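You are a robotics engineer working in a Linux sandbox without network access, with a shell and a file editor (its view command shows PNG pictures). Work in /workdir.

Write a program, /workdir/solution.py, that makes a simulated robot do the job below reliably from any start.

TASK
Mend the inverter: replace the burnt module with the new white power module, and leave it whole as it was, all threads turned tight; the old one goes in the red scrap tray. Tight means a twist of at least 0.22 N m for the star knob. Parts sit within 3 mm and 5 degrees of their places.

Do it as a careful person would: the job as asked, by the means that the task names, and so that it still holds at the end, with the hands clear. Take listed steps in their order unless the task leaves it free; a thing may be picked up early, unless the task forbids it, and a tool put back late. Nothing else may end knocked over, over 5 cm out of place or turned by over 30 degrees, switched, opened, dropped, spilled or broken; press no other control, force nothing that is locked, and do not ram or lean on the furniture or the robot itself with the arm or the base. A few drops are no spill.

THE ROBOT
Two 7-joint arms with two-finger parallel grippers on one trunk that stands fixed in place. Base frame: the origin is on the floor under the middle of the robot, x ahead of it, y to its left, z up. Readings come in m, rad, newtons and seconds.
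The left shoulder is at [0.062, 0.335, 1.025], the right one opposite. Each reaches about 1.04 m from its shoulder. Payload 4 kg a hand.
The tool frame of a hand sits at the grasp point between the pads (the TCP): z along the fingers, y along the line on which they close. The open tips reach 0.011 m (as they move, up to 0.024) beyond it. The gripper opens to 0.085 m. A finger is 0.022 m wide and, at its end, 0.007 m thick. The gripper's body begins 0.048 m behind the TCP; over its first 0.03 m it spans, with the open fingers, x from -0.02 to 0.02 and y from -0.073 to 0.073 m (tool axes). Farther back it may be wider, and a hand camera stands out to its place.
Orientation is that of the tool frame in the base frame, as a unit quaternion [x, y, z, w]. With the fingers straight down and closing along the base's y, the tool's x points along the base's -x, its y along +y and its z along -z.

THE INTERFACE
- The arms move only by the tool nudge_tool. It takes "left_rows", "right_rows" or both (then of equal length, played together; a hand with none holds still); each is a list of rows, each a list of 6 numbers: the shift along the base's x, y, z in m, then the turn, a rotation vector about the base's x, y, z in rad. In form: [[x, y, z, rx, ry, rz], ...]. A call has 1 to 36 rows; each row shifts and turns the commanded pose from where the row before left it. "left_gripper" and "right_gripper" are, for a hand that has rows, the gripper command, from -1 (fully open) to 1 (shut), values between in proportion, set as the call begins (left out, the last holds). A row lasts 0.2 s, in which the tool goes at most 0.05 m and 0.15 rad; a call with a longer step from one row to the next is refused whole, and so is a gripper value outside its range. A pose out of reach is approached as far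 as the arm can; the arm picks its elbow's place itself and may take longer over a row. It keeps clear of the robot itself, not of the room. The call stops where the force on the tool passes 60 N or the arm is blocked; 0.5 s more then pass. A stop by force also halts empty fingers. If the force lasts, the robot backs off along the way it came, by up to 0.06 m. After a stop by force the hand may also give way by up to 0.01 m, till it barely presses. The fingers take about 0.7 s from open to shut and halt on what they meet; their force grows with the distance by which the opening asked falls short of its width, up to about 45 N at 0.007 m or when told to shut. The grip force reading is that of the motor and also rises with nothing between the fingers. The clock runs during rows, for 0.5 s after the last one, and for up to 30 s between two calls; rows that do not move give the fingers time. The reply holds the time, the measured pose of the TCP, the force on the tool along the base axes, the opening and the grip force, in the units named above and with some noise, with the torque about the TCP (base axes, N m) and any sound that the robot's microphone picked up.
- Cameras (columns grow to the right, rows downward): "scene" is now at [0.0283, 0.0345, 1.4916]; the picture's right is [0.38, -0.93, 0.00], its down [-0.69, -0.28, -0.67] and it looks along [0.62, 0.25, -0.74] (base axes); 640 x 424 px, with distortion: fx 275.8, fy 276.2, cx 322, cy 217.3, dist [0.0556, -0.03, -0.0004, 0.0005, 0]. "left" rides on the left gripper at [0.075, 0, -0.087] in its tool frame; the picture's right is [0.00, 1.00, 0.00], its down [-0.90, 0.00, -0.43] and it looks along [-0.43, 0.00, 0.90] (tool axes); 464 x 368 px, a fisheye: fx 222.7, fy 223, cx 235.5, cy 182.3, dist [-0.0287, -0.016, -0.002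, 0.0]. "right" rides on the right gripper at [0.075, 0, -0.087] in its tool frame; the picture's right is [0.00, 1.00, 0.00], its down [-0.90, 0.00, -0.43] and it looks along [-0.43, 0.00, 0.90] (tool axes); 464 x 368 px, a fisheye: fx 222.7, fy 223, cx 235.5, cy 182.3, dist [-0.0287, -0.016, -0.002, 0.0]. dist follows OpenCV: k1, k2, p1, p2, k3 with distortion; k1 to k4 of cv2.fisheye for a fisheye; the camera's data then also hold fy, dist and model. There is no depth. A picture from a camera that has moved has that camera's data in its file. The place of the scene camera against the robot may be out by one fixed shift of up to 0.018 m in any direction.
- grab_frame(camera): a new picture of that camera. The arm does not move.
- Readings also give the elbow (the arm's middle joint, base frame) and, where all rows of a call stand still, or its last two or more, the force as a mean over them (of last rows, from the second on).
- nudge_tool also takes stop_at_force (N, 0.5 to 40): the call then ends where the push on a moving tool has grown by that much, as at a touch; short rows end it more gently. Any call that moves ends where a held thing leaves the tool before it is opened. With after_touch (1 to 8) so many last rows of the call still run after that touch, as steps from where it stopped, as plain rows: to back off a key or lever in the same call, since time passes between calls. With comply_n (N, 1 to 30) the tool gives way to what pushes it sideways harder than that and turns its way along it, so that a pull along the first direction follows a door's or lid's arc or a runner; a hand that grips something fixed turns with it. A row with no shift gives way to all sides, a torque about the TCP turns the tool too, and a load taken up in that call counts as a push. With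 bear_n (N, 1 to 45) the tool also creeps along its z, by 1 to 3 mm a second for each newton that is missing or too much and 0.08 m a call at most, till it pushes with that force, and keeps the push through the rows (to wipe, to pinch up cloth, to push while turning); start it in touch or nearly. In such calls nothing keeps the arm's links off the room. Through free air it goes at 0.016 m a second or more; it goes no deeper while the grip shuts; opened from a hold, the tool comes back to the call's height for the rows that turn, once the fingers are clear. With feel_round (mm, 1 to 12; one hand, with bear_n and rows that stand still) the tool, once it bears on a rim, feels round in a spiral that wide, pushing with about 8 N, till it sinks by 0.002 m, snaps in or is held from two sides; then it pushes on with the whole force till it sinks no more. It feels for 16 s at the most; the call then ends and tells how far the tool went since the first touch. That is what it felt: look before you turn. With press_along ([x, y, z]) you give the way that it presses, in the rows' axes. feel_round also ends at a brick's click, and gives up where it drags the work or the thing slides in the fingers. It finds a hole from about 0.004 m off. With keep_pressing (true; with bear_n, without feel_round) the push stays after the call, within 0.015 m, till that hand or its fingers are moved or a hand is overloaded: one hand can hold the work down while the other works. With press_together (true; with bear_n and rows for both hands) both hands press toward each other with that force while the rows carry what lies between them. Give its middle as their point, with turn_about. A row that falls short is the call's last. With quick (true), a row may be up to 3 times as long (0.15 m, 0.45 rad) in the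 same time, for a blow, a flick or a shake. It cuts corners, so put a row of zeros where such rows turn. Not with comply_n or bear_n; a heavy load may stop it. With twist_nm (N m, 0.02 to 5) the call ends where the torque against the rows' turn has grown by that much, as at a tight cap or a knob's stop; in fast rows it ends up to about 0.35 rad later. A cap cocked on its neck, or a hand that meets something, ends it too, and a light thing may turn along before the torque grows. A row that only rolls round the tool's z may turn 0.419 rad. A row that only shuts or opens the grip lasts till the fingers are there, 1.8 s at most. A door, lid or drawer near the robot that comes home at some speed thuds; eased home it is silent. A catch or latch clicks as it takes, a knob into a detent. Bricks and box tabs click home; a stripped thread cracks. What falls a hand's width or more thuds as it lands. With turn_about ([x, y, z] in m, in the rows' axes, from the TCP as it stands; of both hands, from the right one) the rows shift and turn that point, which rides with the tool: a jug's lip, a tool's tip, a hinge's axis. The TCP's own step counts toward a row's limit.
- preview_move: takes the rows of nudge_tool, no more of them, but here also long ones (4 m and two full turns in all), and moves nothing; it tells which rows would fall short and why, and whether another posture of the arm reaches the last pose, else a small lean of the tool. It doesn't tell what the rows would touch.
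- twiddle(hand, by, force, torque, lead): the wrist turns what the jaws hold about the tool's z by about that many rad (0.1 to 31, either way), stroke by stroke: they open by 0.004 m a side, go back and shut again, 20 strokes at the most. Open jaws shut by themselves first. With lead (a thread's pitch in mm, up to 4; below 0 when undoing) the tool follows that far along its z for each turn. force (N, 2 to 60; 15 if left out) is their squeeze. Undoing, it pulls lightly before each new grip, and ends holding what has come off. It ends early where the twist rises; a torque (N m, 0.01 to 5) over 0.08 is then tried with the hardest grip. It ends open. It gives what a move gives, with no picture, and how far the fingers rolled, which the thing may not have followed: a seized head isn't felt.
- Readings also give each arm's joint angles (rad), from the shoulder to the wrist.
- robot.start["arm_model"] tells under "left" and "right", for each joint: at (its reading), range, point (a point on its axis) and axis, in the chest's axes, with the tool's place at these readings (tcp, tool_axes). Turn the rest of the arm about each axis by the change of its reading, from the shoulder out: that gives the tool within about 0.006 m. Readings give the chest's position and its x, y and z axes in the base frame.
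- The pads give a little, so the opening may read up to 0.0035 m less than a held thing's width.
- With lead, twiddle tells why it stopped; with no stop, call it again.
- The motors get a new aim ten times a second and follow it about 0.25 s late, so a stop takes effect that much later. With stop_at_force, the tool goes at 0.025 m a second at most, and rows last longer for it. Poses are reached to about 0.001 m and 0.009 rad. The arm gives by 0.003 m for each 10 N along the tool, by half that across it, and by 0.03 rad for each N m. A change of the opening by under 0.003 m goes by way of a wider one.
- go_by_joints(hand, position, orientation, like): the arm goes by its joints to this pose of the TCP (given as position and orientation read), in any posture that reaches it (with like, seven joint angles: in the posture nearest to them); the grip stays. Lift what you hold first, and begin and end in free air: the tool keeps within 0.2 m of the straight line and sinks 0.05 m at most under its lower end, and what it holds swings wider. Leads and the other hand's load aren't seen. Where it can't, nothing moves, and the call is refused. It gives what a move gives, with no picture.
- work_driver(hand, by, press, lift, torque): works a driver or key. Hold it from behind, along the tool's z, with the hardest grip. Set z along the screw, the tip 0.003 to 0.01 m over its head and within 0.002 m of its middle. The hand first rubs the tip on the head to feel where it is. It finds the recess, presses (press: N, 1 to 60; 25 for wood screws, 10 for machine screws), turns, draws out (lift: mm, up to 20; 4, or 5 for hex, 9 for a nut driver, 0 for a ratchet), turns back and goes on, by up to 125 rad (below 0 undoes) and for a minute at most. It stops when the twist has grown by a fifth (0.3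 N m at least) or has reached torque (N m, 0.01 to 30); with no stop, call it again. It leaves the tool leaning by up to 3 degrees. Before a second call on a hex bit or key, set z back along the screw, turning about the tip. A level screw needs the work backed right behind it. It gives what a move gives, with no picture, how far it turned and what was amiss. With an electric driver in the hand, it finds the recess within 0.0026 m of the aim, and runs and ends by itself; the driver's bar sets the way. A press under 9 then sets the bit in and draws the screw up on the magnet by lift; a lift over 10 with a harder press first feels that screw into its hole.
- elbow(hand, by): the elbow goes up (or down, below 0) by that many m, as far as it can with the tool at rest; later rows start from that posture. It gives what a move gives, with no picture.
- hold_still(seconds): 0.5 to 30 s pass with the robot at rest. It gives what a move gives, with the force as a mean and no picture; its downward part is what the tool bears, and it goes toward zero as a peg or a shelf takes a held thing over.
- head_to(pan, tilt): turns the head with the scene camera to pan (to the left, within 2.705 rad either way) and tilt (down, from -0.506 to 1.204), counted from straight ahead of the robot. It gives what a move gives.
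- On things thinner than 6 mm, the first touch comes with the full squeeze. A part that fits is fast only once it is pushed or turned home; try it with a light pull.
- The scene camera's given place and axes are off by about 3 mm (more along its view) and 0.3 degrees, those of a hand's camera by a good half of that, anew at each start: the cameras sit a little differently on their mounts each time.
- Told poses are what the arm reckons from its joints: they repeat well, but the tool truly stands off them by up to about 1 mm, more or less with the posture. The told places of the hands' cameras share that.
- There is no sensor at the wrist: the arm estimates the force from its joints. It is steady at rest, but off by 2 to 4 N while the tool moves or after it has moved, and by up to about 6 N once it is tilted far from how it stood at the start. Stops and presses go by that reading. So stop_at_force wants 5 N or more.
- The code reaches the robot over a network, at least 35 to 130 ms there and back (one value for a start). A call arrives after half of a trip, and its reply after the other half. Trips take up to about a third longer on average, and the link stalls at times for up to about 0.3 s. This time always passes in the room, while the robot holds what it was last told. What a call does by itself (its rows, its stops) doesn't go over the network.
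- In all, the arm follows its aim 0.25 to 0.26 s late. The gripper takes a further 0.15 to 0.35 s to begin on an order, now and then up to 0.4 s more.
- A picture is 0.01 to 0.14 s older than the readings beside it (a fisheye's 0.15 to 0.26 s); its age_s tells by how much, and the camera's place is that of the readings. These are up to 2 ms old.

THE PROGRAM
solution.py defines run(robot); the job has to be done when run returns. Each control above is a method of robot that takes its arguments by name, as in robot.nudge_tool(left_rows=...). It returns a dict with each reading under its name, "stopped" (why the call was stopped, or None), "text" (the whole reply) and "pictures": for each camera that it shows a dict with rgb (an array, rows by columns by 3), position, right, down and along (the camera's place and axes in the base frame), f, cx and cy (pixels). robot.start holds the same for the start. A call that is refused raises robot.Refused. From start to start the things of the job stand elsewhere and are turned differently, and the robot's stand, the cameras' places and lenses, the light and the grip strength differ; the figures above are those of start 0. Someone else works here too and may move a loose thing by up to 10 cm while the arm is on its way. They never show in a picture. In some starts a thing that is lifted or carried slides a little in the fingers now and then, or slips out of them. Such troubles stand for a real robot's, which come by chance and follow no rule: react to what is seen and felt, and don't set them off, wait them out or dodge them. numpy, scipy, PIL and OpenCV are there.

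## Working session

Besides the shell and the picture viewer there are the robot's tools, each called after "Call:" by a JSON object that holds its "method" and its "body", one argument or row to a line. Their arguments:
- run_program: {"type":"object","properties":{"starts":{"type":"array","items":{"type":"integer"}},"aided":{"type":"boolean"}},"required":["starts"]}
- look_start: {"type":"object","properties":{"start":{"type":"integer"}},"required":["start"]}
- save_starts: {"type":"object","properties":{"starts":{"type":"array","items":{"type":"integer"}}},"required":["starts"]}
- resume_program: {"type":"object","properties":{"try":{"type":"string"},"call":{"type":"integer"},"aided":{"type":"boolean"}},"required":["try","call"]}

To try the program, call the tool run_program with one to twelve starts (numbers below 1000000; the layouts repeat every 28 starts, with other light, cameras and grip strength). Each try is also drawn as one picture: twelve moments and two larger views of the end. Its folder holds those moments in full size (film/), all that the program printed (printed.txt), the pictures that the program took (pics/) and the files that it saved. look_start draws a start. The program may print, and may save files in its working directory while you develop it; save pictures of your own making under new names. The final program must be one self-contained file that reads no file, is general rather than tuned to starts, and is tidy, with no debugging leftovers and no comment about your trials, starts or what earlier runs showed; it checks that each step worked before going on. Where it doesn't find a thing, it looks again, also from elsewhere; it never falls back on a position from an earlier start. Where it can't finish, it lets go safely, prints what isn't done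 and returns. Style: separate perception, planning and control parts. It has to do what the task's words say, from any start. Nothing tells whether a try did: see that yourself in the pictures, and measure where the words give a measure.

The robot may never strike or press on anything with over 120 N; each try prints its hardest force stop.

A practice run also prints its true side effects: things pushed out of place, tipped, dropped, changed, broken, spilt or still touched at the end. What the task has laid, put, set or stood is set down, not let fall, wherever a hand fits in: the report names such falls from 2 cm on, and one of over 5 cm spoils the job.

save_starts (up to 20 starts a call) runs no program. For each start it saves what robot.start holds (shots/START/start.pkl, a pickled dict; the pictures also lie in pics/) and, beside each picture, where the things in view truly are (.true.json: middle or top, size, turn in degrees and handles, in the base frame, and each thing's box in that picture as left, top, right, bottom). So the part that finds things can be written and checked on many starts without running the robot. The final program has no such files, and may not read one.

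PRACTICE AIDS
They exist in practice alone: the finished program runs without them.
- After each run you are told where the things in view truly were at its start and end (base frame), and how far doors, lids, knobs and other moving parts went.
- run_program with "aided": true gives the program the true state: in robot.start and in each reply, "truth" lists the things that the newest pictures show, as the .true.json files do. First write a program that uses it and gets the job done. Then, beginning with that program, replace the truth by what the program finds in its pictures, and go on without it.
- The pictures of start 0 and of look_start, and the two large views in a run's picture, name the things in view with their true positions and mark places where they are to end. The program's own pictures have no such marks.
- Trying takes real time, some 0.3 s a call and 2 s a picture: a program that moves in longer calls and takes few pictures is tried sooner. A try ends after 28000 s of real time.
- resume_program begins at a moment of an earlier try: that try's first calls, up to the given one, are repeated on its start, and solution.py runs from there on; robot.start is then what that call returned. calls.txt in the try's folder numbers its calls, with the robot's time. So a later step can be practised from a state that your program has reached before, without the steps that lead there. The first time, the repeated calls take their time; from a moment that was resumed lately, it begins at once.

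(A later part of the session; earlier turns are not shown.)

Call:
{"method": "run_program", "body": {
  "starts": [56,57,58,59,60,61,62,63,64,65,66,67],
  "aided": false
}}

```text
start 56: the program ran to its end; ended at 839 s after 244 calls; force stops 0; side effects: none; picture: runs/028_start56/film.png
truly, at the start (base frame, m): white power module middle [0.665, 0.371, 0.795], turned -90.0 degrees; white power module middle [0.522, 0.328, 0.752], turned -31.0 degrees; blue clamp bar middle [0.665, 0.335, 0.81], turned -90.0 degrees; orange finger guard middle [0.665, 0.335, 0.816], turned -90.0 degrees; burnt module middle [0.665, 0.299, 0.795], turned -90.0 degrees; red scrap tray top [0.681, 0.162, 0.744], turned -147.0 degrees; finned heat sink middle [0.665, 0.335, 0.783], turned -90.0 degrees; grey caddy middle [0.651, -0.025, 0.753], turned -90.0 degrees
truly, at the end (base frame, m): white power module middle [0.666, 0.371, 0.795], turned -90.0 degrees; white power module middle [0.665, 0.299, 0.795], turned -90.0 degrees; blue clamp bar middle [0.665, 0.334, 0.81], turned -90.0 degrees; orange finger guard middle [0.665, 0.335, 0.816], turned -90.0 degrees; burnt module middle [0.68, 0.161, 0.756], turned -57.0 degrees; red scrap tray top [0.681, 0.162, 0.744], turned -147.0 degrees; finned heat sink middle [0.665, 0.335, 0.783], turned -90.0 degrees; red scrap tray middle [0.681, 0.162, 0.751], turned -147.0 degrees; leaflet middle [0.871, 0.446, 0.873], turned -93.0 degrees; grey caddy middle [0.651, -0.025, 0.753], turned -90.0 degrees
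The inverter is mended, and the burnt module lies in the scrap tray.

start 57: the program ran to its end; ended at 785 s after 219 calls; force stops 0; side effects: none; picture: runs/028_start57/film.png
truly, at the start (base frame, m): white power module middle [0.665, 0.371, 0.795], turned -90.0 degrees; white power module middle [0.524, 0.215, 0.752], turned 118.0 degrees; blue clamp bar middle [0.665, 0.335, 0.81], turned -90.0 degrees; orange finger guard middle [0.665, 0.335, 0.816], turned -90.0 degrees; burnt module middle [0.665, 0.299, 0.795], turned -90.0 degrees; red scrap tray top [0.634, 0.144, 0.744], turned -99.0 degrees; finned heat sink middle [0.665, 0.335, 0.783], turned -90.0 degrees; red scrap tray middle [0.634, 0.144, 0.751], turned -99.0 degrees; grey caddy middle [0.651, -0.025, 0.753], turned -90.0 degrees
truly, at the end (base frame, m): white power module middle [0.666, 0.37, 0.795], turned -90.0 degrees; white power module middle [0.666, 0.299, 0.795], turned -90.0 degrees; blue clamp bar middle [0.665, 0.335, 0.81], turned -90.0 degrees; orange finger guard middle [0.665, 0.334, 0.816], turned -90.0 degrees; burnt module middle [0.636, 0.142, 0.756], turned 171.0 degrees; red scrap tray top [0.634, 0.144, 0.744], turned -99.0 degrees; finned heat sink middle [0.665, 0.334, 0.783], turned -90.0 degrees; red scrap tray middle [0.634, 0.144, 0.751], turned -99.0 degrees; leaflet middle [0.896, 0.364, 0.873], turned -73.0 degrees; grey caddy middle [0.651, -0.025, 0.753], turned -90.0 degrees
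The inverter is mended, and the burnt module lies in the scrap tray.

start 58: the program ran to its end; ended at 760 s after 216 calls; force stops 0; side effects: none; picture: runs/028_start58/film.png
truly, at the start (base frame, m): white power module middle [0.665, 0.321, 0.795], turned -90.0 degrees; white power module middle [0.77, 0.239, 0.752], turned -58.0 degrees; blue clamp bar middle [0.665, 0.285, 0.81], turned -90.0 degrees; orange finger guard middle [0.665, 0.285, 0.816], turned -90.0 degrees; burnt module middle [0.665, 0.249, 0.795], turned -90.0 degrees; red scrap tray top [0.72, 0.107, 0.744], turned -90.0 degrees; finned heat sink middle [0.665, 0.285, 0.783], turned -90.0 degrees
truly, at the end (base frame, m): white power module middle [0.666, 0.321, 0.795], turned -90.0 degrees; white power module middle [0.666, 0.249, 0.795], turned -90.0 degrees; blue clamp bar middle [0.666, 0.286, 0.81], turned -90.0 degrees; orange finger guard middle [0.665, 0.285, 0.816], turned -90.0 degrees; burnt module middle [0.722, 0.104, 0.756], turned 180.0 degrees; red scrap tray top [0.72, 0.107, 0.744], turned -90.0 degrees; finned heat sink middle [0.665, 0.285, 0.783], turned -90.0 degrees; red scrap tray middle [0.72, 0.107, 0.751], turned -90.0 degrees; leaflet middle [0.941, 0.274, 0.873], turned -82.0 degrees; grey caddy middle [0.651, -0.075, 0.753], turned -90.0 degrees
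The inverter is mended, and the burnt module lies in the scrap tray.

start 59: the program ran to its end; ended at 1169 s after 341 calls; force stops 0; side effects: none; picture: runs/028_start59/film.png
truly, at the start (base frame, m): white power module middle [0.665, 0.321, 0.795], turned -90.0 degrees; white power module middle [0.542, 0.077, 0.752], turned -28.0 degrees; blue clamp bar middle [0.665, 0.285, 0.81], turned -90.0 degrees; orange finger guard middle [0.665, 0.285, 0.816], turned -90.0 degrees; burnt module middle [0.665, 0.249, 0.795], turned -90.0 degrees; red scrap tray top [0.695, 0.121, 0.744], turned -84.0 degrees; finned heat sink middle [0.665, 0.285, 0.783], turned -90.0 degrees; grey caddy middle [0.651, -0.075, 0.753], turned -90.0 degrees; red scrap tray middle [0.695, 0.121, 0.751], turned -84.0 degrees
truly, at the end (base frame, m): white power module middle [0.665, 0.32, 0.795], turned -90.0 degrees; white power module middle [0.665, 0.248, 0.795], turned 90.0 degrees; blue clamp bar middle [0.665, 0.283, 0.81], turned -90.0 degrees; orange finger guard middle [0.665, 0.284, 0.816], turned -90.0 degrees; burnt module middle [0.695, 0.119, 0.756], turned -174.0 degrees; red scrap tray top [0.695, 0.121, 0.744], turned -84.0 degrees; finned heat sink middle [0.665, 0.284, 0.783], turned -90.0 degrees; red scrap tray middle [0.695, 0.121, 0.751], turned -84.0 degrees; leaflet middle [0.895, 0.365, 0.873], turned -97.0 degrees; grey caddy middle [0.651, -0.075, 0.753], turned -90.0 degrees
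take off knob: it slipped out of the fingers; trying again
fit new module: it slipped out of the fingers; trying again
The inverter is mended, and the burnt module lies in the scrap tray.

start 60: the program ran to its end; ended at 826 s after 243 calls; force stops 0; side effects: none; picture: runs/028_start60/film.png
truly, at the start (base frame, m): white power module middle [0.665, 0.371, 0.795], turned -90.0 degrees; white power module middle [0.547, 0.184, 0.752], turned -146.0 degrees; blue clamp bar middle [0.665, 0.335, 0.81], turned -90.0 degrees; orange finger guard middle [0.665, 0.335, 0.816], turned -90.0 degrees; burnt module middle [0.665, 0.299, 0.795], turned -90.0 degrees; red scrap tray top [0.707, 0.159, 0.744], turned 100.0 degrees; finned heat sink middle [0.665, 0.335, 0.783], turned -90.0 degrees; grey caddy middle [0.651, -0.025, 0.753], turned -90.0 degrees; leaflet middle [0.912, 0.409, 0.873], turned -83.0 degrees
truly, at the end (base frame, m): white power module middle [0.666, 0.371, 0.795], turned -90.0 degrees; white power module middle [0.665, 0.299, 0.795], turned -90.0 degrees; blue clamp bar middle [0.666, 0.336, 0.81], turned -90.0 degrees; orange finger guard middle [0.665, 0.335, 0.816], turned -90.0 degrees; burnt module middle [0.708, 0.159, 0.756], turned -170.0 degrees; red scrap tray top [0.707, 0.159, 0.744], turned 100.0 degrees; finned heat sink middle [0.665, 0.335, 0.783], turned -90.0 degrees; red scrap tray middle [0.707, 0.159, 0.751], turned 100.0 degrees; leaflet middle [0.912, 0.409, 0.873], turned -83.0 degrees; grey caddy middle [0.651, -0.025, 0.753], turned -90.0 degrees
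fit bar: the fingers did not close on it; trying again
The inverter is mended, and the burnt module lies in the scrap tray.

start 61: the program ran to its end; ended at 944 s after 289 calls; force stops 0; side effects: none; picture: runs/028_start61/film.png
truly, at the start (base frame, m): white power module middle [0.665, 0.471, 0.795], turned -90.0 degrees; white power module middle [0.552, 0.345, 0.752], turned -61.0 degrees; blue clamp bar middle [0.665, 0.435, 0.81], turned -90.0 degrees; orange finger guard middle [0.665, 0.435, 0.816], turned -90.0 degrees; burnt module middle [0.665, 0.399, 0.795], turned -90.0 degrees; red scrap tray top [0.72, 0.257, 0.744], turned -90.0 degrees; finned heat sink middle [0.665, 0.435, 0.783], turned -90.0 degrees; leaflet middle [0.895, 0.426, 0.873], turned -89.0 degrees; red scrap tray middle [0.72, 0.257, 0.751], turned -90.0 degrees
truly, at the end (base frame, m): white power module middle [0.666, 0.471, 0.795], turned -90.0 degrees; white power module middle [0.666, 0.399, 0.795], turned 90.0 degrees; blue clamp bar middle [0.665, 0.435, 0.81], turned -90.0 degrees; orange finger guard middle [0.665, 0.435, 0.816], turned -90.0 degrees; burnt module middle [0.722, 0.255, 0.756], turned 180.0 degrees; red scrap tray top [0.72, 0.257, 0.744], turned -90.0 degrees; finned heat sink middle [0.665, 0.435, 0.783], turned -90.0 degrees; red scrap tray middle [0.72, 0.257, 0.751], turned -90.0 degrees; leaflet middle [0.895, 0.426, 0.873], turned -89.0 degrees; grey caddy middle [0.651, 0.075, 0.753], turned -90.0 degrees
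fit new module: it slipped out of the fingers; trying again
The inverter is mended, and the burnt module lies in the scrap tray.

start 62: the program ran to its end; ended at 824 s after 246 calls; force stops 0; side effects: none; picture: runs/028_start62/film.png
truly, at the start (base frame, m): white power module middle [0.665, 0.371, 0.795], turned -90.0 degrees; white power module middle [0.55, 0.136, 0.752], turned 164.0 degrees; blue clamp bar middle [0.665, 0.335, 0.81], turned -90.0 degrees; orange finger guard middle [0.665, 0.335, 0.816], turned -90.0 degrees; burnt module middle [0.665, 0.299, 0.795], turned -90.0 degrees; red scrap tray top [0.72, 0.157, 0.744], turned -90.0 degrees; finned heat sink middle [0.665, 0.335, 0.783], turned -90.0 degrees
truly, at the end (base frame, m): white power module middle [0.666, 0.37, 0.795], turned -90.0 degrees; white power module middle [0.665, 0.298, 0.795], turned -90.0 degrees; blue clamp bar middle [0.666, 0.335, 0.81], turned -90.0 degrees; orange finger guard middle [0.665, 0.334, 0.816], turned -91.0 degrees; burnt module middle [0.722, 0.156, 0.756], turned -179.0 degrees; red scrap tray top [0.72, 0.157, 0.744], turned -90.0 degrees; finned heat sink middle [0.665, 0.334, 0.783], turned -90.0 degrees; red scrap tray middle [0.72, 0.157, 0.751], turned -90.0 degrees; grey caddy middle [0.651, -0.025, 0.753], turned -90.0 degrees; leaflet middle [0.951, 0.342, 0.873], turned -87.0 degrees
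fit bar: the fingers did not close on it; trying again
The inverter is mended, and the burnt module lies in the scrap tray.

start 63: the program ran to its end; ended at 771 s after 217 calls; force stops 0; side effects: none; picture: runs/028_start63/film.png
truly, at the start (base frame, m): white power module middle [0.665, 0.371, 0.795], turned -90.0 degrees; white power module middle [0.603, 0.205, 0.752], turned -170.0 degrees; blue clamp bar middle [0.665, 0.335, 0.81], turned -90.0 degrees; orange finger guard middle [0.665, 0.335, 0.816], turned -90.0 degrees; burnt module middle [0.665, 0.299, 0.795], turned -90.0 degrees; red scrap tray top [0.72, 0.157, 0.744], turned -90.0 degrees; finned heat sink middle [0.665, 0.335, 0.783], turned -90.0 degrees; grey caddy middle [0.651, -0.025, 0.753], turned -90.0 degrees; red scrap tray middle [0.72, 0.157, 0.751], turned -90.0 degrees
truly, at the end (base frame, m): white power module middle [0.666, 0.37, 0.795], turned -90.0 degrees; white power module middle [0.665, 0.299, 0.795], turned -90.0 degrees; blue clamp bar middle [0.665, 0.335, 0.81], turned -90.0 degrees; orange finger guard middle [0.665, 0.334, 0.816], turned -90.0 degrees; burnt module middle [0.721, 0.154, 0.756], turned -180.0 degrees; red scrap tray top [0.72, 0.157, 0.744], turned -90.0 degrees; finned heat sink middle [0.665, 0.334, 0.783], turned -90.0 degrees; red scrap tray middle [0.72, 0.157, 0.751], turned -90.0 degrees; leaflet middle [0.915, 0.326, 0.873], turned -94.0 degrees; grey caddy middle [0.651, -0.025, 0.753], turned -90.0 degrees
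The inverter is mended, and the burnt module lies in the scrap tray.

start 64: the program ran to its end; ended at 774 s after 217 calls; force stops 0; side effects: none; picture: runs/028_start64/film.png
truly, at the start (base frame, m): white power module middle [0.665, 0.321, 0.795], turned -90.0 degrees; white power module middle [0.537, 0.192, 0.752], turned 61.0 degrees; blue clamp bar middle [0.665, 0.285, 0.81], turned -90.0 degrees; orange finger guard middle [0.665, 0.285, 0.816], turned -90.0 degrees; burnt module middle [0.665, 0.249, 0.795], turned -90.0 degrees; red scrap tray top [0.72, 0.107, 0.744], turned -90.0 degrees; finned heat sink middle [0.665, 0.285, 0.783], turned -90.0 degrees; leaflet middle [0.919, 0.289, 0.873], turned -85.0 degrees; grey caddy middle [0.651, -0.075, 0.753], turned -90.0 degrees
truly, at the end (base frame, m): white power module middle [0.666, 0.321, 0.795], turned -90.0 degrees; white power module middle [0.666, 0.249, 0.795], turned 91.0 degrees; blue clamp bar middle [0.666, 0.286, 0.81], turned -90.0 degrees; orange finger guard middle [0.665, 0.285, 0.816], turned -89.0 degrees; burnt module middle [0.721, 0.106, 0.756], turned 180.0 degrees; red scrap tray top [0.72, 0.107, 0.744], turned -90.0 degrees; finned heat sink middle [0.665, 0.285, 0.783], turned -90.0 degrees; red scrap tray middle [0.72, 0.107, 0.751], turned -90.0 degrees; leaflet middle [0.919, 0.289, 0.873], turned -85.0 degrees; grey caddy middle [0.651, -0.075, 0.753], turned -90.0 degrees
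The inverter is mended, and the burnt module lies in the scrap tray.

start 65: the program ran to its end; ended at 848 s after 275 calls; force stops 0; side effects: hb knob on the floor; picture: runs/028_start65/film.png
truly, at the start (base frame, m): white power module middle [0.665, 0.471, 0.795], turned -90.0 degrees; white power module middle [0.627, 0.254, 0.752], turned 18.0 degrees; blue clamp bar middle [0.665, 0.435, 0.81], turned -90.0 degrees; star knob middle [0.665, 0.435, 0.826], turned -90.0 degrees; orange finger guard middle [0.665, 0.435, 0.816], turned -90.0 degrees; burnt module middle [0.665, 0.399, 0.795], turned -90.0 degrees; red scrap tray top [0.72, 0.257, 0.744], turned -90.0 degrees; grey caddy middle [0.651, 0.075, 0.753], turned -90.0 degrees; finned heat sink middle [0.665, 0.435, 0.783], turned -90.0 degrees
truly, at the end (base frame, m): white power module middle [0.666, 0.471, 0.795], turned -90.0 degrees; white power module middle [0.666, 0.399, 0.795], turned 90.0 degrees; blue clamp bar middle [0.666, 0.436, 0.81], turned -90.0 degrees; star knob middle [0.564, 0.745, 0.019], turned 157.0 degrees; orange finger guard middle [0.565, 0.661, 0.772], turned -90.0 degrees; burnt module middle [0.722, 0.256, 0.756], turned -180.0 degrees; red scrap tray top [0.72, 0.257, 0.744], turned -90.0 degrees; finned heat sink middle [0.665, 0.435, 0.783], turned -90.0 degrees; red scrap tray middle [0.72, 0.257, 0.751], turned -90.0 degrees; leaflet middle [0.954, 0.425, 0.873], turned -82.0 degrees
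fit knob: the fingers lost the knob; trying again
Stopped: the knob was not found. Not done: fit knob, tighten knob, fit guard

start 66: the program ran to its end; ended at 837 s after 241 calls; force stops 0; side effects: none; picture: runs/028_start66/film.png
truly, at the start (base frame, m): white power module middle [0.665, 0.371, 0.795], turned -90.0 degrees; white power module middle [0.53, 0.252, 0.752], turned -98.0 degrees; blue clamp bar middle [0.665, 0.335, 0.81], turned -90.0 degrees; orange finger guard middle [0.665, 0.335, 0.816], turned -90.0 degrees; burnt module middle [0.665, 0.299, 0.795], turned -90.0 degrees; red scrap tray top [0.72, 0.157, 0.744], turned -90.0 degrees; grey caddy middle [0.651, -0.025, 0.753], turned -90.0 degrees; finned heat sink middle [0.665, 0.335, 0.783], turned -90.0 degrees
truly, at the end (base frame, m): white power module middle [0.666, 0.37, 0.795], turned -90.0 degrees; white power module middle [0.665, 0.299, 0.795], turned -90.0 degrees; blue clamp bar middle [0.665, 0.335, 0.81], turned -90.0 degrees; orange finger guard middle [0.665, 0.335, 0.816], turned -90.0 degrees; burnt module middle [0.721, 0.156, 0.756], turned -179.0 degrees; red scrap tray top [0.72, 0.157, 0.744], turned -90.0 degrees; finned heat sink middle [0.665, 0.335, 0.783], turned -90.0 degrees; red scrap tray middle [0.72, 0.157, 0.751], turned -90.0 degrees; leaflet middle [0.934, 0.332, 0.873], turned -84.0 degrees; grey caddy middle [0.651, -0.025, 0.753], turned -90.0 degrees
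fit knob: the fingers did not close on it; trying again
The inverter is mended, and the burnt module lies in the scrap tray.

start 67: the program ran to its end; ended at 894 s after 267 calls; force stops 0; side effects: none; picture: runs/028_start67/film.png
truly, at the start (base frame, m): white power module middle [0.665, 0.371, 0.795], turned -90.0 degrees; white power module middle [0.561, 0.311, 0.752], turned -99.0 degrees; blue clamp bar middle [0.665, 0.335, 0.81], turned -90.0 degrees; orange finger guard middle [0.665, 0.335, 0.816], turned -90.0 degrees; burnt module middle [0.665, 0.299, 0.795], turned -90.0 degrees; red scrap tray top [0.676, 0.147, 0.744], turned -105.0 degrees; finned heat sink middle [0.665, 0.335, 0.783], turned -90.0 degrees; red scrap tray middle [0.676, 0.147, 0.751], turned -105.0 degrees; grey caddy middle [0.651, -0.025, 0.753], turned -90.0 degrees
truly, at the end (base frame, m): white power module middle [0.666, 0.371, 0.795], turned -90.0 degrees; white power module middle [0.666, 0.298, 0.795], turned -90.0 degrees; blue clamp bar middle [0.665, 0.334, 0.81], turned 90.0 degrees; orange finger guard middle [0.665, 0.335, 0.816], turned -90.0 degrees; burnt module middle [0.677, 0.145, 0.756], turned 165.0 degrees; red scrap tray top [0.676, 0.147, 0.744], turned -105.0 degrees; finned heat sink middle [0.665, 0.335, 0.783], turned -90.0 degrees; red scrap tray middle [0.676, 0.147, 0.751], turned -105.0 degrees; grey caddy middle [0.651, -0.025, 0.753], turned -90.0 degrees; leaflet middle [0.934, 0.384, 0.873], turned -77.0 degrees
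fit bar: the fingers did not close on it; trying again
The inverter is mended, and the burnt module lies in the scrap tray.
```

```bash
cd /workdir; ls runs | tail -15; grep -v PIC runs/028_start65/log.txt | cut -c1-220 | tail -90
```

```text
027_start53
027_start54
027_start55
028_start56
028_start57
028_start58
028_start59
028_start60
028_start61
028_start62
028_start63
028_start64
028_start65
028_start66
028_start67
169 t526 nudge_tool left_rows=1x sum [0. 0. 0.] 0.0 left_gripper=-1.0 -> [663.5 438.  885.4] yaw -169.7 tilt 0.5 w 0.0848 F [-0.1, 1.1, -2.6] Tz -0.09 j7 0.012  
170 t529 nudge_tool left_rows=13x sum [ -0.1 -57.3  13.4] 79.7 -> [663.7 380.9 898.5] yaw -89.8 tilt 0.2 w 0.0848 F [0.7, 1.1, -0.5] Tz -0.12 j7 -1.319  
      fit_pose heat sink [663.7 435.1 739.2] yaw 90.1 tilt 0.0 moved [-0.5 -1.  -0.  -0.  -0.   0.6] roll 0 vis 1.00 conf 1.00 ref 0.00 
      fit_pose knob [663.7 435.1 820.8] yaw -159.5 tilt 0.0 moved [ -0.    0.   -0.   -0.    0.  177.8] roll 0 vis 1.00 conf 0.10 ref 0.82 
      fit_pose knob [663.7 434.8 820.8] yaw -156.8 tilt 0.0 moved [  0.1  -0.2   0.    0.    0.  -37. ] roll 0 vis 1.00 conf 0.09 ref 0.83 
      fit_pose knob [663.7 435.1 820.8] yaw -137.4 tilt 0.0 moved [ 0.   0.1 -0.  -0.  -0.  39.4] roll 0 vis 1.00 conf 0.07 ref 0.86 
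      fit_pose knob [663.7 435.1 820.8] yaw -118.3 tilt 0.0 moved [  0.    0.   -0.   -0.    0.  110.9] roll 0 vis 1.00 conf 0.01 ref 0.90 
== hunt
172 t533 nudge_tool left_rows=14x sum [-0.3 54.1 50.3] 79.2 -> [663.3 435.2 949. ] yaw -10.7 tilt 0.2 w 0.0848 F [-0.2, 0.2, -1.2] Tz -0.13 j7 -2.515  
174 t538 nudge_tool left_rows=18x sum [ 0.2 -0.1  0.1] -120.3 -> [663.5 435.2 949.1] yaw -131.0 tilt 0.1 w 0.0848 F [0.3, 0.4, -1.2] Tz -0.02 j7 -0.599  
176 t542 nudge_tool left_rows=17x sum [ 0.1 -0.1  0. ] -117.5 -> [663.5 434.9 949.1] yaw 111.3 tilt 0.0 w 0.0848 F [-0.9, 0.5, -0.9] Tz -0.14 j7 1.272  
== inspect
178 t548 nudge_tool left_rows=10x sum [  61.9 -220.4    0. ] -16.3 -> [724.8 214.4 949. ] yaw 95.1 tilt 0.4 w 0.0848 F [0.5, 0.9, -1.8] Tz -0.1 j7 1.25  
179 t552 nudge_tool left_rows=17x sum [  0.3   0.1 -79.9] 0.0 stop_at_force=15 -> [725.4 215.  869. ] yaw 95.1 tilt 0.2 w 0.0848 F [-1.7, 1.5, 0.9] Tz -0.06 j7 1.22  
181 t557 nudge_tool left_rows=17x sum [30.1 61.2  0.1] 117.5 -> [755.3 276.4 869.3] yaw -147.4 tilt 0.1 w 0.0848 F [1.2, 0.2, -2.1] Tz 0.02 j7 -0.627  
183 t561 nudge_tool left_rows=18x sum [-69.2  -3.6   0. ] 120.3 -> [686.9 273.7 869.6] yaw -26.8 tilt 0.3 w 0.0848 F [-0.5, 0.8, -0.2] Tz -0.05 j7 -2.548  
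      fit_fallen knob [721.8 254.4 757.7] yaw -1.5 tilt 0.0 moved [0. 0. 0. 0. 0. 0.] roll 0 vis 0.00 conf 0.00 ref 0.00 
== inspect
185 t573 nudge_tool left_rows=9x sum [-190.2  -80.1    0. ] -12.9 -> [496.1 194.  869.5] yaw -39.9 tilt 0.2 w 0.0848 F [-0.3, 0.8, -0.6] Tz -0.08 j7 -2.475  
187 t577 nudge_tool left_rows=18x sum [ 68.5 -12.5   0. ] -120.3 -> [565.4 180.8 869.7] yaw -160.1 tilt 0.4 w 0.0848 F [-2.4, 1.5, 0.0] Tz 0.04 j7 -0.717  
189 t582 nudge_tool left_rows=17x sum [-43.3 -53.1   0. ] -117.5 -> [521.5 128.5 869.3] yaw 82.5 tilt 0.0 w 0.0848 F [1.1, 3.3, -0.2] Tz -0.03 j7 0.874  
      fit_fallen knob [517.8 166.2 745. ] yaw 97.4 tilt 54.4 moved [0. 0. 0. 0. 0. 0.] roll 54 vis 0.00 conf 0.00 ref 0.00 
== inspect
191 t593 nudge_tool left_rows=7x sum [-52.5 125.5   0. ] 13.8 -> [469.2 253.3 869.5] yaw 96.3 tilt 0.2 w 0.0848 F [0.3, 1.2, -0.8] Tz 0.11 j7 0.86  
193 t598 nudge_tool left_rows=17x sum [28.9 62.1  0. ] 117.4 -> [497.9 315.  869.2] yaw -146.3 tilt 0.3 w 0.0848 F [-0.4, 0.4, -0.6] Tz -0.02 j7 -0.67  
195 t602 nudge_tool left_rows=18x sum [-69.2  -4.4   9.8] 120.3 -> [429.  309.7 879.3] yaw -26.0 tilt 0.3 w 0.0848 F [-0.9, 1.2, -1.3] Tz 0.02 j7 -2.484  
      fit_fallen knob [459.1 310.4 730.4] yaw 148.9 tilt 0.0 moved [  -4.7   26.3  -14.6  909.  -300.6 -412.4] roll 0 vis 1.00 conf 0.24 ref 0.19 
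197 t613 nudge_tool left_rows=11x sum [114.8 124.8  69.9] 17.6 -> [543.4 435.4 949.2] yaw -8.4 tilt 0.4 w 0.0848 F [-0.2, -0.3, 0.2] Tz -0.03 j7 -2.505  
199 t618 nudge_tool left_rows=18x sum [ 0.1 -0.2  0. ] -120.3 -> [543.8 434.9 949.5] yaw -128.6 tilt 0.3 w 0.0848 F [-1.1, -0.6, -1.1] Tz -0.05 j7 -0.656  
201 t622 nudge_tool left_rows=17x sum [-0.1  0.1  0. ] -117.5 -> [543.5 435.1 949.2] yaw 113.9 tilt 0.1 w 0.0848 F [1.8, 1.8, 0.1] Tz -0.08 j7 1.164  
== inspect
203 t628 nudge_tool left_rows=10x sum [ 143.5 -177.6    0. ] -15.3 -> [687.  257.8 948.9] yaw 98.5 tilt 0.0 w 0.0848 F [-1.7, 1.8, 1.0] Tz -0.04 j7 1.147  
204 t632 nudge_tool left_rows=17x sum [  0.   -0.2 -79.9] 0.1 stop_at_force=15 -> [686.5 257.6 868.7] yaw 98.5 tilt 0.2 w 0.0848 F [0.2, 2.2, -0.8] Tz -0.03 j7 1.103  
206 t637 nudge_tool left_rows=17x sum [26.6 63.   0.2] 117.5 -> [713.1 320.6 869.5] yaw -143.9 tilt 0.3 w 0.0848 F [0.5, 0.1, -1.0] Tz 0.0 j7 -0.639  
208 t642 nudge_tool left_rows=18x sum [-68.8  -7.6   0. ] 120.3 -> [645.  312.3 869. ] yaw -23.8 tilt 0.3 w 0.0848 F [-0.2, 0.5, -0.6] Tz -0.03 j7 -2.512  
      fit_fallen knob [681.  297.  739.2] yaw 168.9 tilt 0.0 moved [0.  0.  3.5 0.  0.  0. ] roll 0 vis 0.00 conf 0.00 ref 0.00 
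== inspect
210 t647 nudge_tool left_rows=6x sum [-40.2 106.5  10.5] 11.0 -> [604.4 418.9 880.6] yaw -12.7 tilt 0.2 w 0.0848 F [-1.6, 0.6, -0.3] Tz -0.04 j7 -2.468  
212 t651 nudge_tool left_rows=18x sum [66.4 20.6  0. ] -120.3 -> [669.6 439.7 879.8] yaw -133.1 tilt 0.3 w 0.0848 F [-0.7, -0.9, -1.1] Tz -0.08 j7 -0.632  
214 t656 nudge_tool left_rows=17x sum [-13.3 -67.    0. ] -117.4 -> [656.3 371.7 879.6] yaw 109.4 tilt 0.1 w 0.0848 F [1.2, 1.0, -0.1] Tz 0.02 j7 1.066  
      fit_fallen knob [643.5 410.3 796.7] yaw 147.9 tilt 0.0 moved [0. 0. 0. 0. 0. 0.] roll 0 vis 0.00 conf 0.00 ref 0.00 
== inspect
216 t665 nudge_tool left_rows=4x sum [ 3.3 51.4  0. ] 4.8 -> [660.2 423.6 880.2] yaw 114.1 tilt 0.4 w 0.0848 F [-0.9, 1.2, -0.1] Tz -0.02 j7 1.093  
218 t670 nudge_tool left_rows=17x sum [ 8.2 67.8  0. ] 117.5 -> [667.6 490.6 879.9] yaw -128.2 tilt 0.0 w 0.0848 F [1.4, -0.8, 0.5] Tz 0.08 j7 -0.639  
220 t674 nudge_tool left_rows=17x sum [-64.1 -25.5   0. ] 120.3 -> [602.5 464.8 879.8] yaw -7.9 tilt 0.2 w 0.0848 F [-0.2, 0.9, 1.2] Tz 0.01 j7 -2.48  
      fit_fallen knob [643.4 460.  796.7] yaw 143.6 tilt 0.0 moved [0. 0. 0. 0. 0. 0.] roll 0 vis 0.00 conf 0.00 ref 0.00 
222 t686 nudge_tool left_rows=13x sum [  60.5 -230.1   69.3] -21.6 -> [663.8 234.6 948.8] yaw -29.5 tilt 0.3 w 0.0848 F [-1.4, 2.1, -1.4] Tz -0.05 j7 -2.604  
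224 t690 nudge_tool left_rows=18x sum [-0.1  0.2  0.2] -120.3 -> [663.6 235.1 949.5] yaw -149.6 tilt 0.2 w 0.0848 F [0.7, 2.3, -1.0] Tz -0.13 j7 -0.686  
226 t695 nudge_tool left_rows=17x sum [ 0. -0.  0.] -117.6 -> [663.1 235.1 949.3] yaw 92.8 tilt 0.0 w 0.0848 F [0.6, 0.6, -1.1] Tz -0.1 j7 1.178  
== inspect
228 t700 nudge_tool left_rows=9x sum [-142.3 -115.5    0. ] -11.3 -> [521.4 119.3 949.5] yaw 81.6 tilt 0.2 w 0.0848 F [-0.3, 0.6, -1.0] Tz 0.06 j7 1.025  
229 t705 nudge_tool left_rows=18x sum [ -0.1   0.1 -80.2] -0.1 stop_at_force=15 -> [521.1 119.4 869.4] yaw 81.6 tilt 0.3 w 0.0848 F [-0.7, -0.4, -0.1] Tz -0.03 j7 0.977  
231 t709 nudge_tool left_rows=17x sum [43.8 52.6  0. ] 117.4 -> [564.9 171.6 869.2] yaw -161.6 tilt 0.3 w 0.0848 F [0.1, -0.6, -0.3] Tz -0.11 j7 -0.597  
233 t714 nudge_tool left_rows=18x sum [-68.1  13.4   0. ] 120.6 -> [496.  185.  869.2] yaw -40.9 tilt 0.1 w 0.0848 F [1.4, -0.2, 0.3] Tz -0.03 j7 -2.384  
      fit_fallen knob [520.  157.  744.1] yaw 100.7 tilt 54.4 moved [ 2.2 -0.7 -0.9 -0.   0.  40.9] roll 54 vis 1.00 conf 0.17 ref 0.17 
== inspect
235 t724 nudge_tool left_rows=9x sum [184.7  90.1   0. ] 14.0 -> [681.  275.4 869.2] yaw -27.1 tilt 0.3 w 0.0848 F [0.2, 1.3, -1.4] Tz 0.01 j7 -2.47  
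237 t729 nudge_tool left_rows=17x sum [69.3  3.5  0. ] -120.2 -> [749.5 278.1 868.5] yaw -147.0 tilt 0.2 w 0.0848 F [-0.2, 1.1, -0.9] Tz 0.04 j7 -0.592  
239 t733 nudge_tool left_rows=17x sum [-29.4 -61.1   0.3] -117.5 -> [719.7 216.9 869.4] yaw 95.6 tilt 0.3 w 0.0848 F [-0.9, 1.2, -0.6] Tz -0.07 j7 1.248  
      fit_fallen knob [725.1 261.4 771. ] yaw -63.0 tilt 54.4 moved [0. 0. 0. 0. 0. 0.] roll 54 vis 0.00 conf 0.00 ref 0.00 
== inspect
241 t743 nudge_tool left_rows=6x sum [ 53.1 -96.4   0. ] -7.1 -> [773.1 120.1 869.7] yaw 88.5 tilt 6.9 w 0.0848 F [-0.6, 0.9, -0.5] Tz -0.04 j7 1.281  
243 t748 nudge_tool left_rows=18x sum [37.1 57.7  0. ] 116.1 -> [810.1 178.  870.1] yaw -153.7 tilt 10.2 w 0.0848 F [-0.6, 0.8, -0.2] Tz -0.07 j7 -0.639  
245 t753 nudge_tool left_rows=19x sum [-69.1   4.9   0. ] 119.7 -> [739.8 183.3 869.2] yaw -33.8 tilt 0.2 w 0.0848 F [0.0, 0.3, -1.0] Tz -0.06 j7 -2.688  
      fit_fallen knob [772.5 158.1 734.8] yaw 2.6 tilt 0.0 moved [ -11.1   -1.5  -10.2 -730.2  783.1 1585.7] roll 0 vis 1.00 conf 0.28 ref 0.08 
247 t766 nudge_tool left_rows=21x sum [-76.8 451.9  79.7] 40.2 -> [663.3 634.1 948.9] yaw 6.0 tilt 0.2 w 0.0848 F [0.5, 1.5, -1.6] Tz -0.09 j7 -2.679  
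249 t770 nudge_tool left_rows=17x sum [0.2 0.5 0.1] -120.1 -> [663.3 634.2 949.2] yaw -113.9 tilt 0.1 w 0.0848 F [-0.8, 0.0, -1.3] Tz -0.12 j7 -0.653  
251 t775 nudge_tool left_rows=17x sum [0.2 0.4 0. ] -117.5 -> [663.4 634.3 949.6] yaw 128.6 tilt 0.3 w 0.0848 F [0.6, 1.1, -1.8] Tz -0.07 j7 1.335  
== inspect
253 t780 nudge_tool left_rows=11x sum [  38.4 -248.8    0. ] -18.4 -> [701.6 385.6 948.9] yaw 110.2 tilt 0.1 w 0.0848 F [1.3, 0.0, 0.2] Tz -0.1 j7 1.239  
254 t784 nudge_tool left_rows=17x sum [  0.2   0.1 -75.5] -0.0 stop_at_force=15 -> [702.3 386.1 873.8] yaw 110.2 tilt 0.1 w 0.0848 F [-0.3, 1.5, -0.2] Tz -0.11 j7 1.227  
256 t789 nudge_tool left_rows=17x sum [13. 67.  0.] 117.4 -> [715.7 453.9 874. ] yaw -132.4 tilt 0.2 w 0.0848 F [-1.6, -0.9, -0.4] Tz 0.05 j7 -0.56  
258 t793 nudge_tool left_rows=18x sum [-66.4 -21.7   0. ] 120.3 -> [650.  431.2 874. ] yaw -12.2 tilt 0.3 w 0.0848 F [0.5, 0.1, -1.7] Tz 0.03 j7 -2.426  
      fit_fallen knob [684.6 414.7 788. ] yaw 157.6 tilt 54.4 moved [0. 0. 0. 0. 0. 0.] roll 54 vis 0.00 conf 0.00 ref 0.00 
== inspect
260 t805 nudge_tool left_rows=10x sum [-224.9   13.2    5.2] 6.7 -> [424.9 444.1 879.4] yaw -5.4 tilt 0.2 w 0.0848 F [1.2, 0.3, -0.1] Tz -0.09 j7 -2.29  
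262 t809 nudge_tool left_rows=18x sum [63. 29.  0.] -120.3 -> [488.  472.3 878.8] yaw -125.6 tilt 0.3 w 0.0848 F [-1.1, -1.3, -0.4] Tz -0.05 j7 -0.511  
263 t811 nudge_tool left_rows=3x sum [-0.1  0.5 -9.9] -0.1 stop_at_force=15 -> [487.5 473.4 869.5] yaw -125.5 tilt 0.3 w 0.0848 F [-1.4, 0.6, 0.6] Tz 0.0 j7 -0.506  
265 t815 nudge_tool left_rows=17x sum [ -5.2 -68.2   0. ] -117.6 -> [483.4 405.7 869.4] yaw 116.8 tilt 0.1 w 0.0848 F [0.3, 2.9, -1.4] Tz -0.04 j7 1.056  
      fit_fallen knob [462.6 431.7 745. ] yaw 168.9 tilt 54.4 moved [0. 0. 0. 0. 0. 0.] roll 54 vis 0.00 conf 0.00 ref 0.00 
== inspect
267 t826 nudge_tool left_rows=10x sum [214.9  46.6  11.8] -0.8 -> [698.6 452.  880.9] yaw 115.9 tilt 0.2 w 0.0848 F [0.4, 0.6, -0.1] Tz 0.01 j7 1.183  
269 t831 nudge_tool left_rows=17x sum [ 5.9 68.1  0.1] 117.5 -> [704.2 519.6 881.3] yaw -126.8 tilt 0.1 w 0.0848 F [0.8, -0.6, -0.8] Tz -0.01 j7 -0.607  
271 t835 nudge_tool left_rows=18x sum [-63.6 -27.5   0. ] 120.4 -> [640.5 491.7 881. ] yaw -6.0 tilt 0.3 w 0.0848 F [-0.2, 0.5, -1.1] Tz -0.05 j7 -2.508  
      fit_fallen knob [680.3 488.  798.2] yaw 85.9 tilt 0.0 moved [0. 0. 0. 0. 0. 0.] roll 0 vis 0.00 conf 0.00 ref 0.00 
PRINT Stopped: the knob was not found. Not done: fit knob, tighten knob, fit guard
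== withdraw
273 t844 nudge_tool left_rows=1x sum [0. 0. 0.] 0.0 left_gripper=-1.0 -> [640.5 491.8 881.1] yaw -6.0 tilt 0.2 w 0.0848 F [1.8, 0.9, -0.4] Tz -0.02 j7 -2.508  
274 t846 nudge_tool left_rows=7x sum [ 0.  0. 30.] 0.0 -> [639.8 492.5 911.7] yaw -6.0 tilt 0.2 w 0.0848 F [-1.0, -0.1, -0.6] Tz -0.07 j7 -2.52  
275 t848 nudge_tool left_rows=9x sum [-100.     0.    78.1] 0.0 -> [540.2 491.6 989.2] yaw -6.0 tilt 0.3 w 0.0848 F [0.4, -0.7, 0.4] Tz -0.06 j7 -2.463  
```

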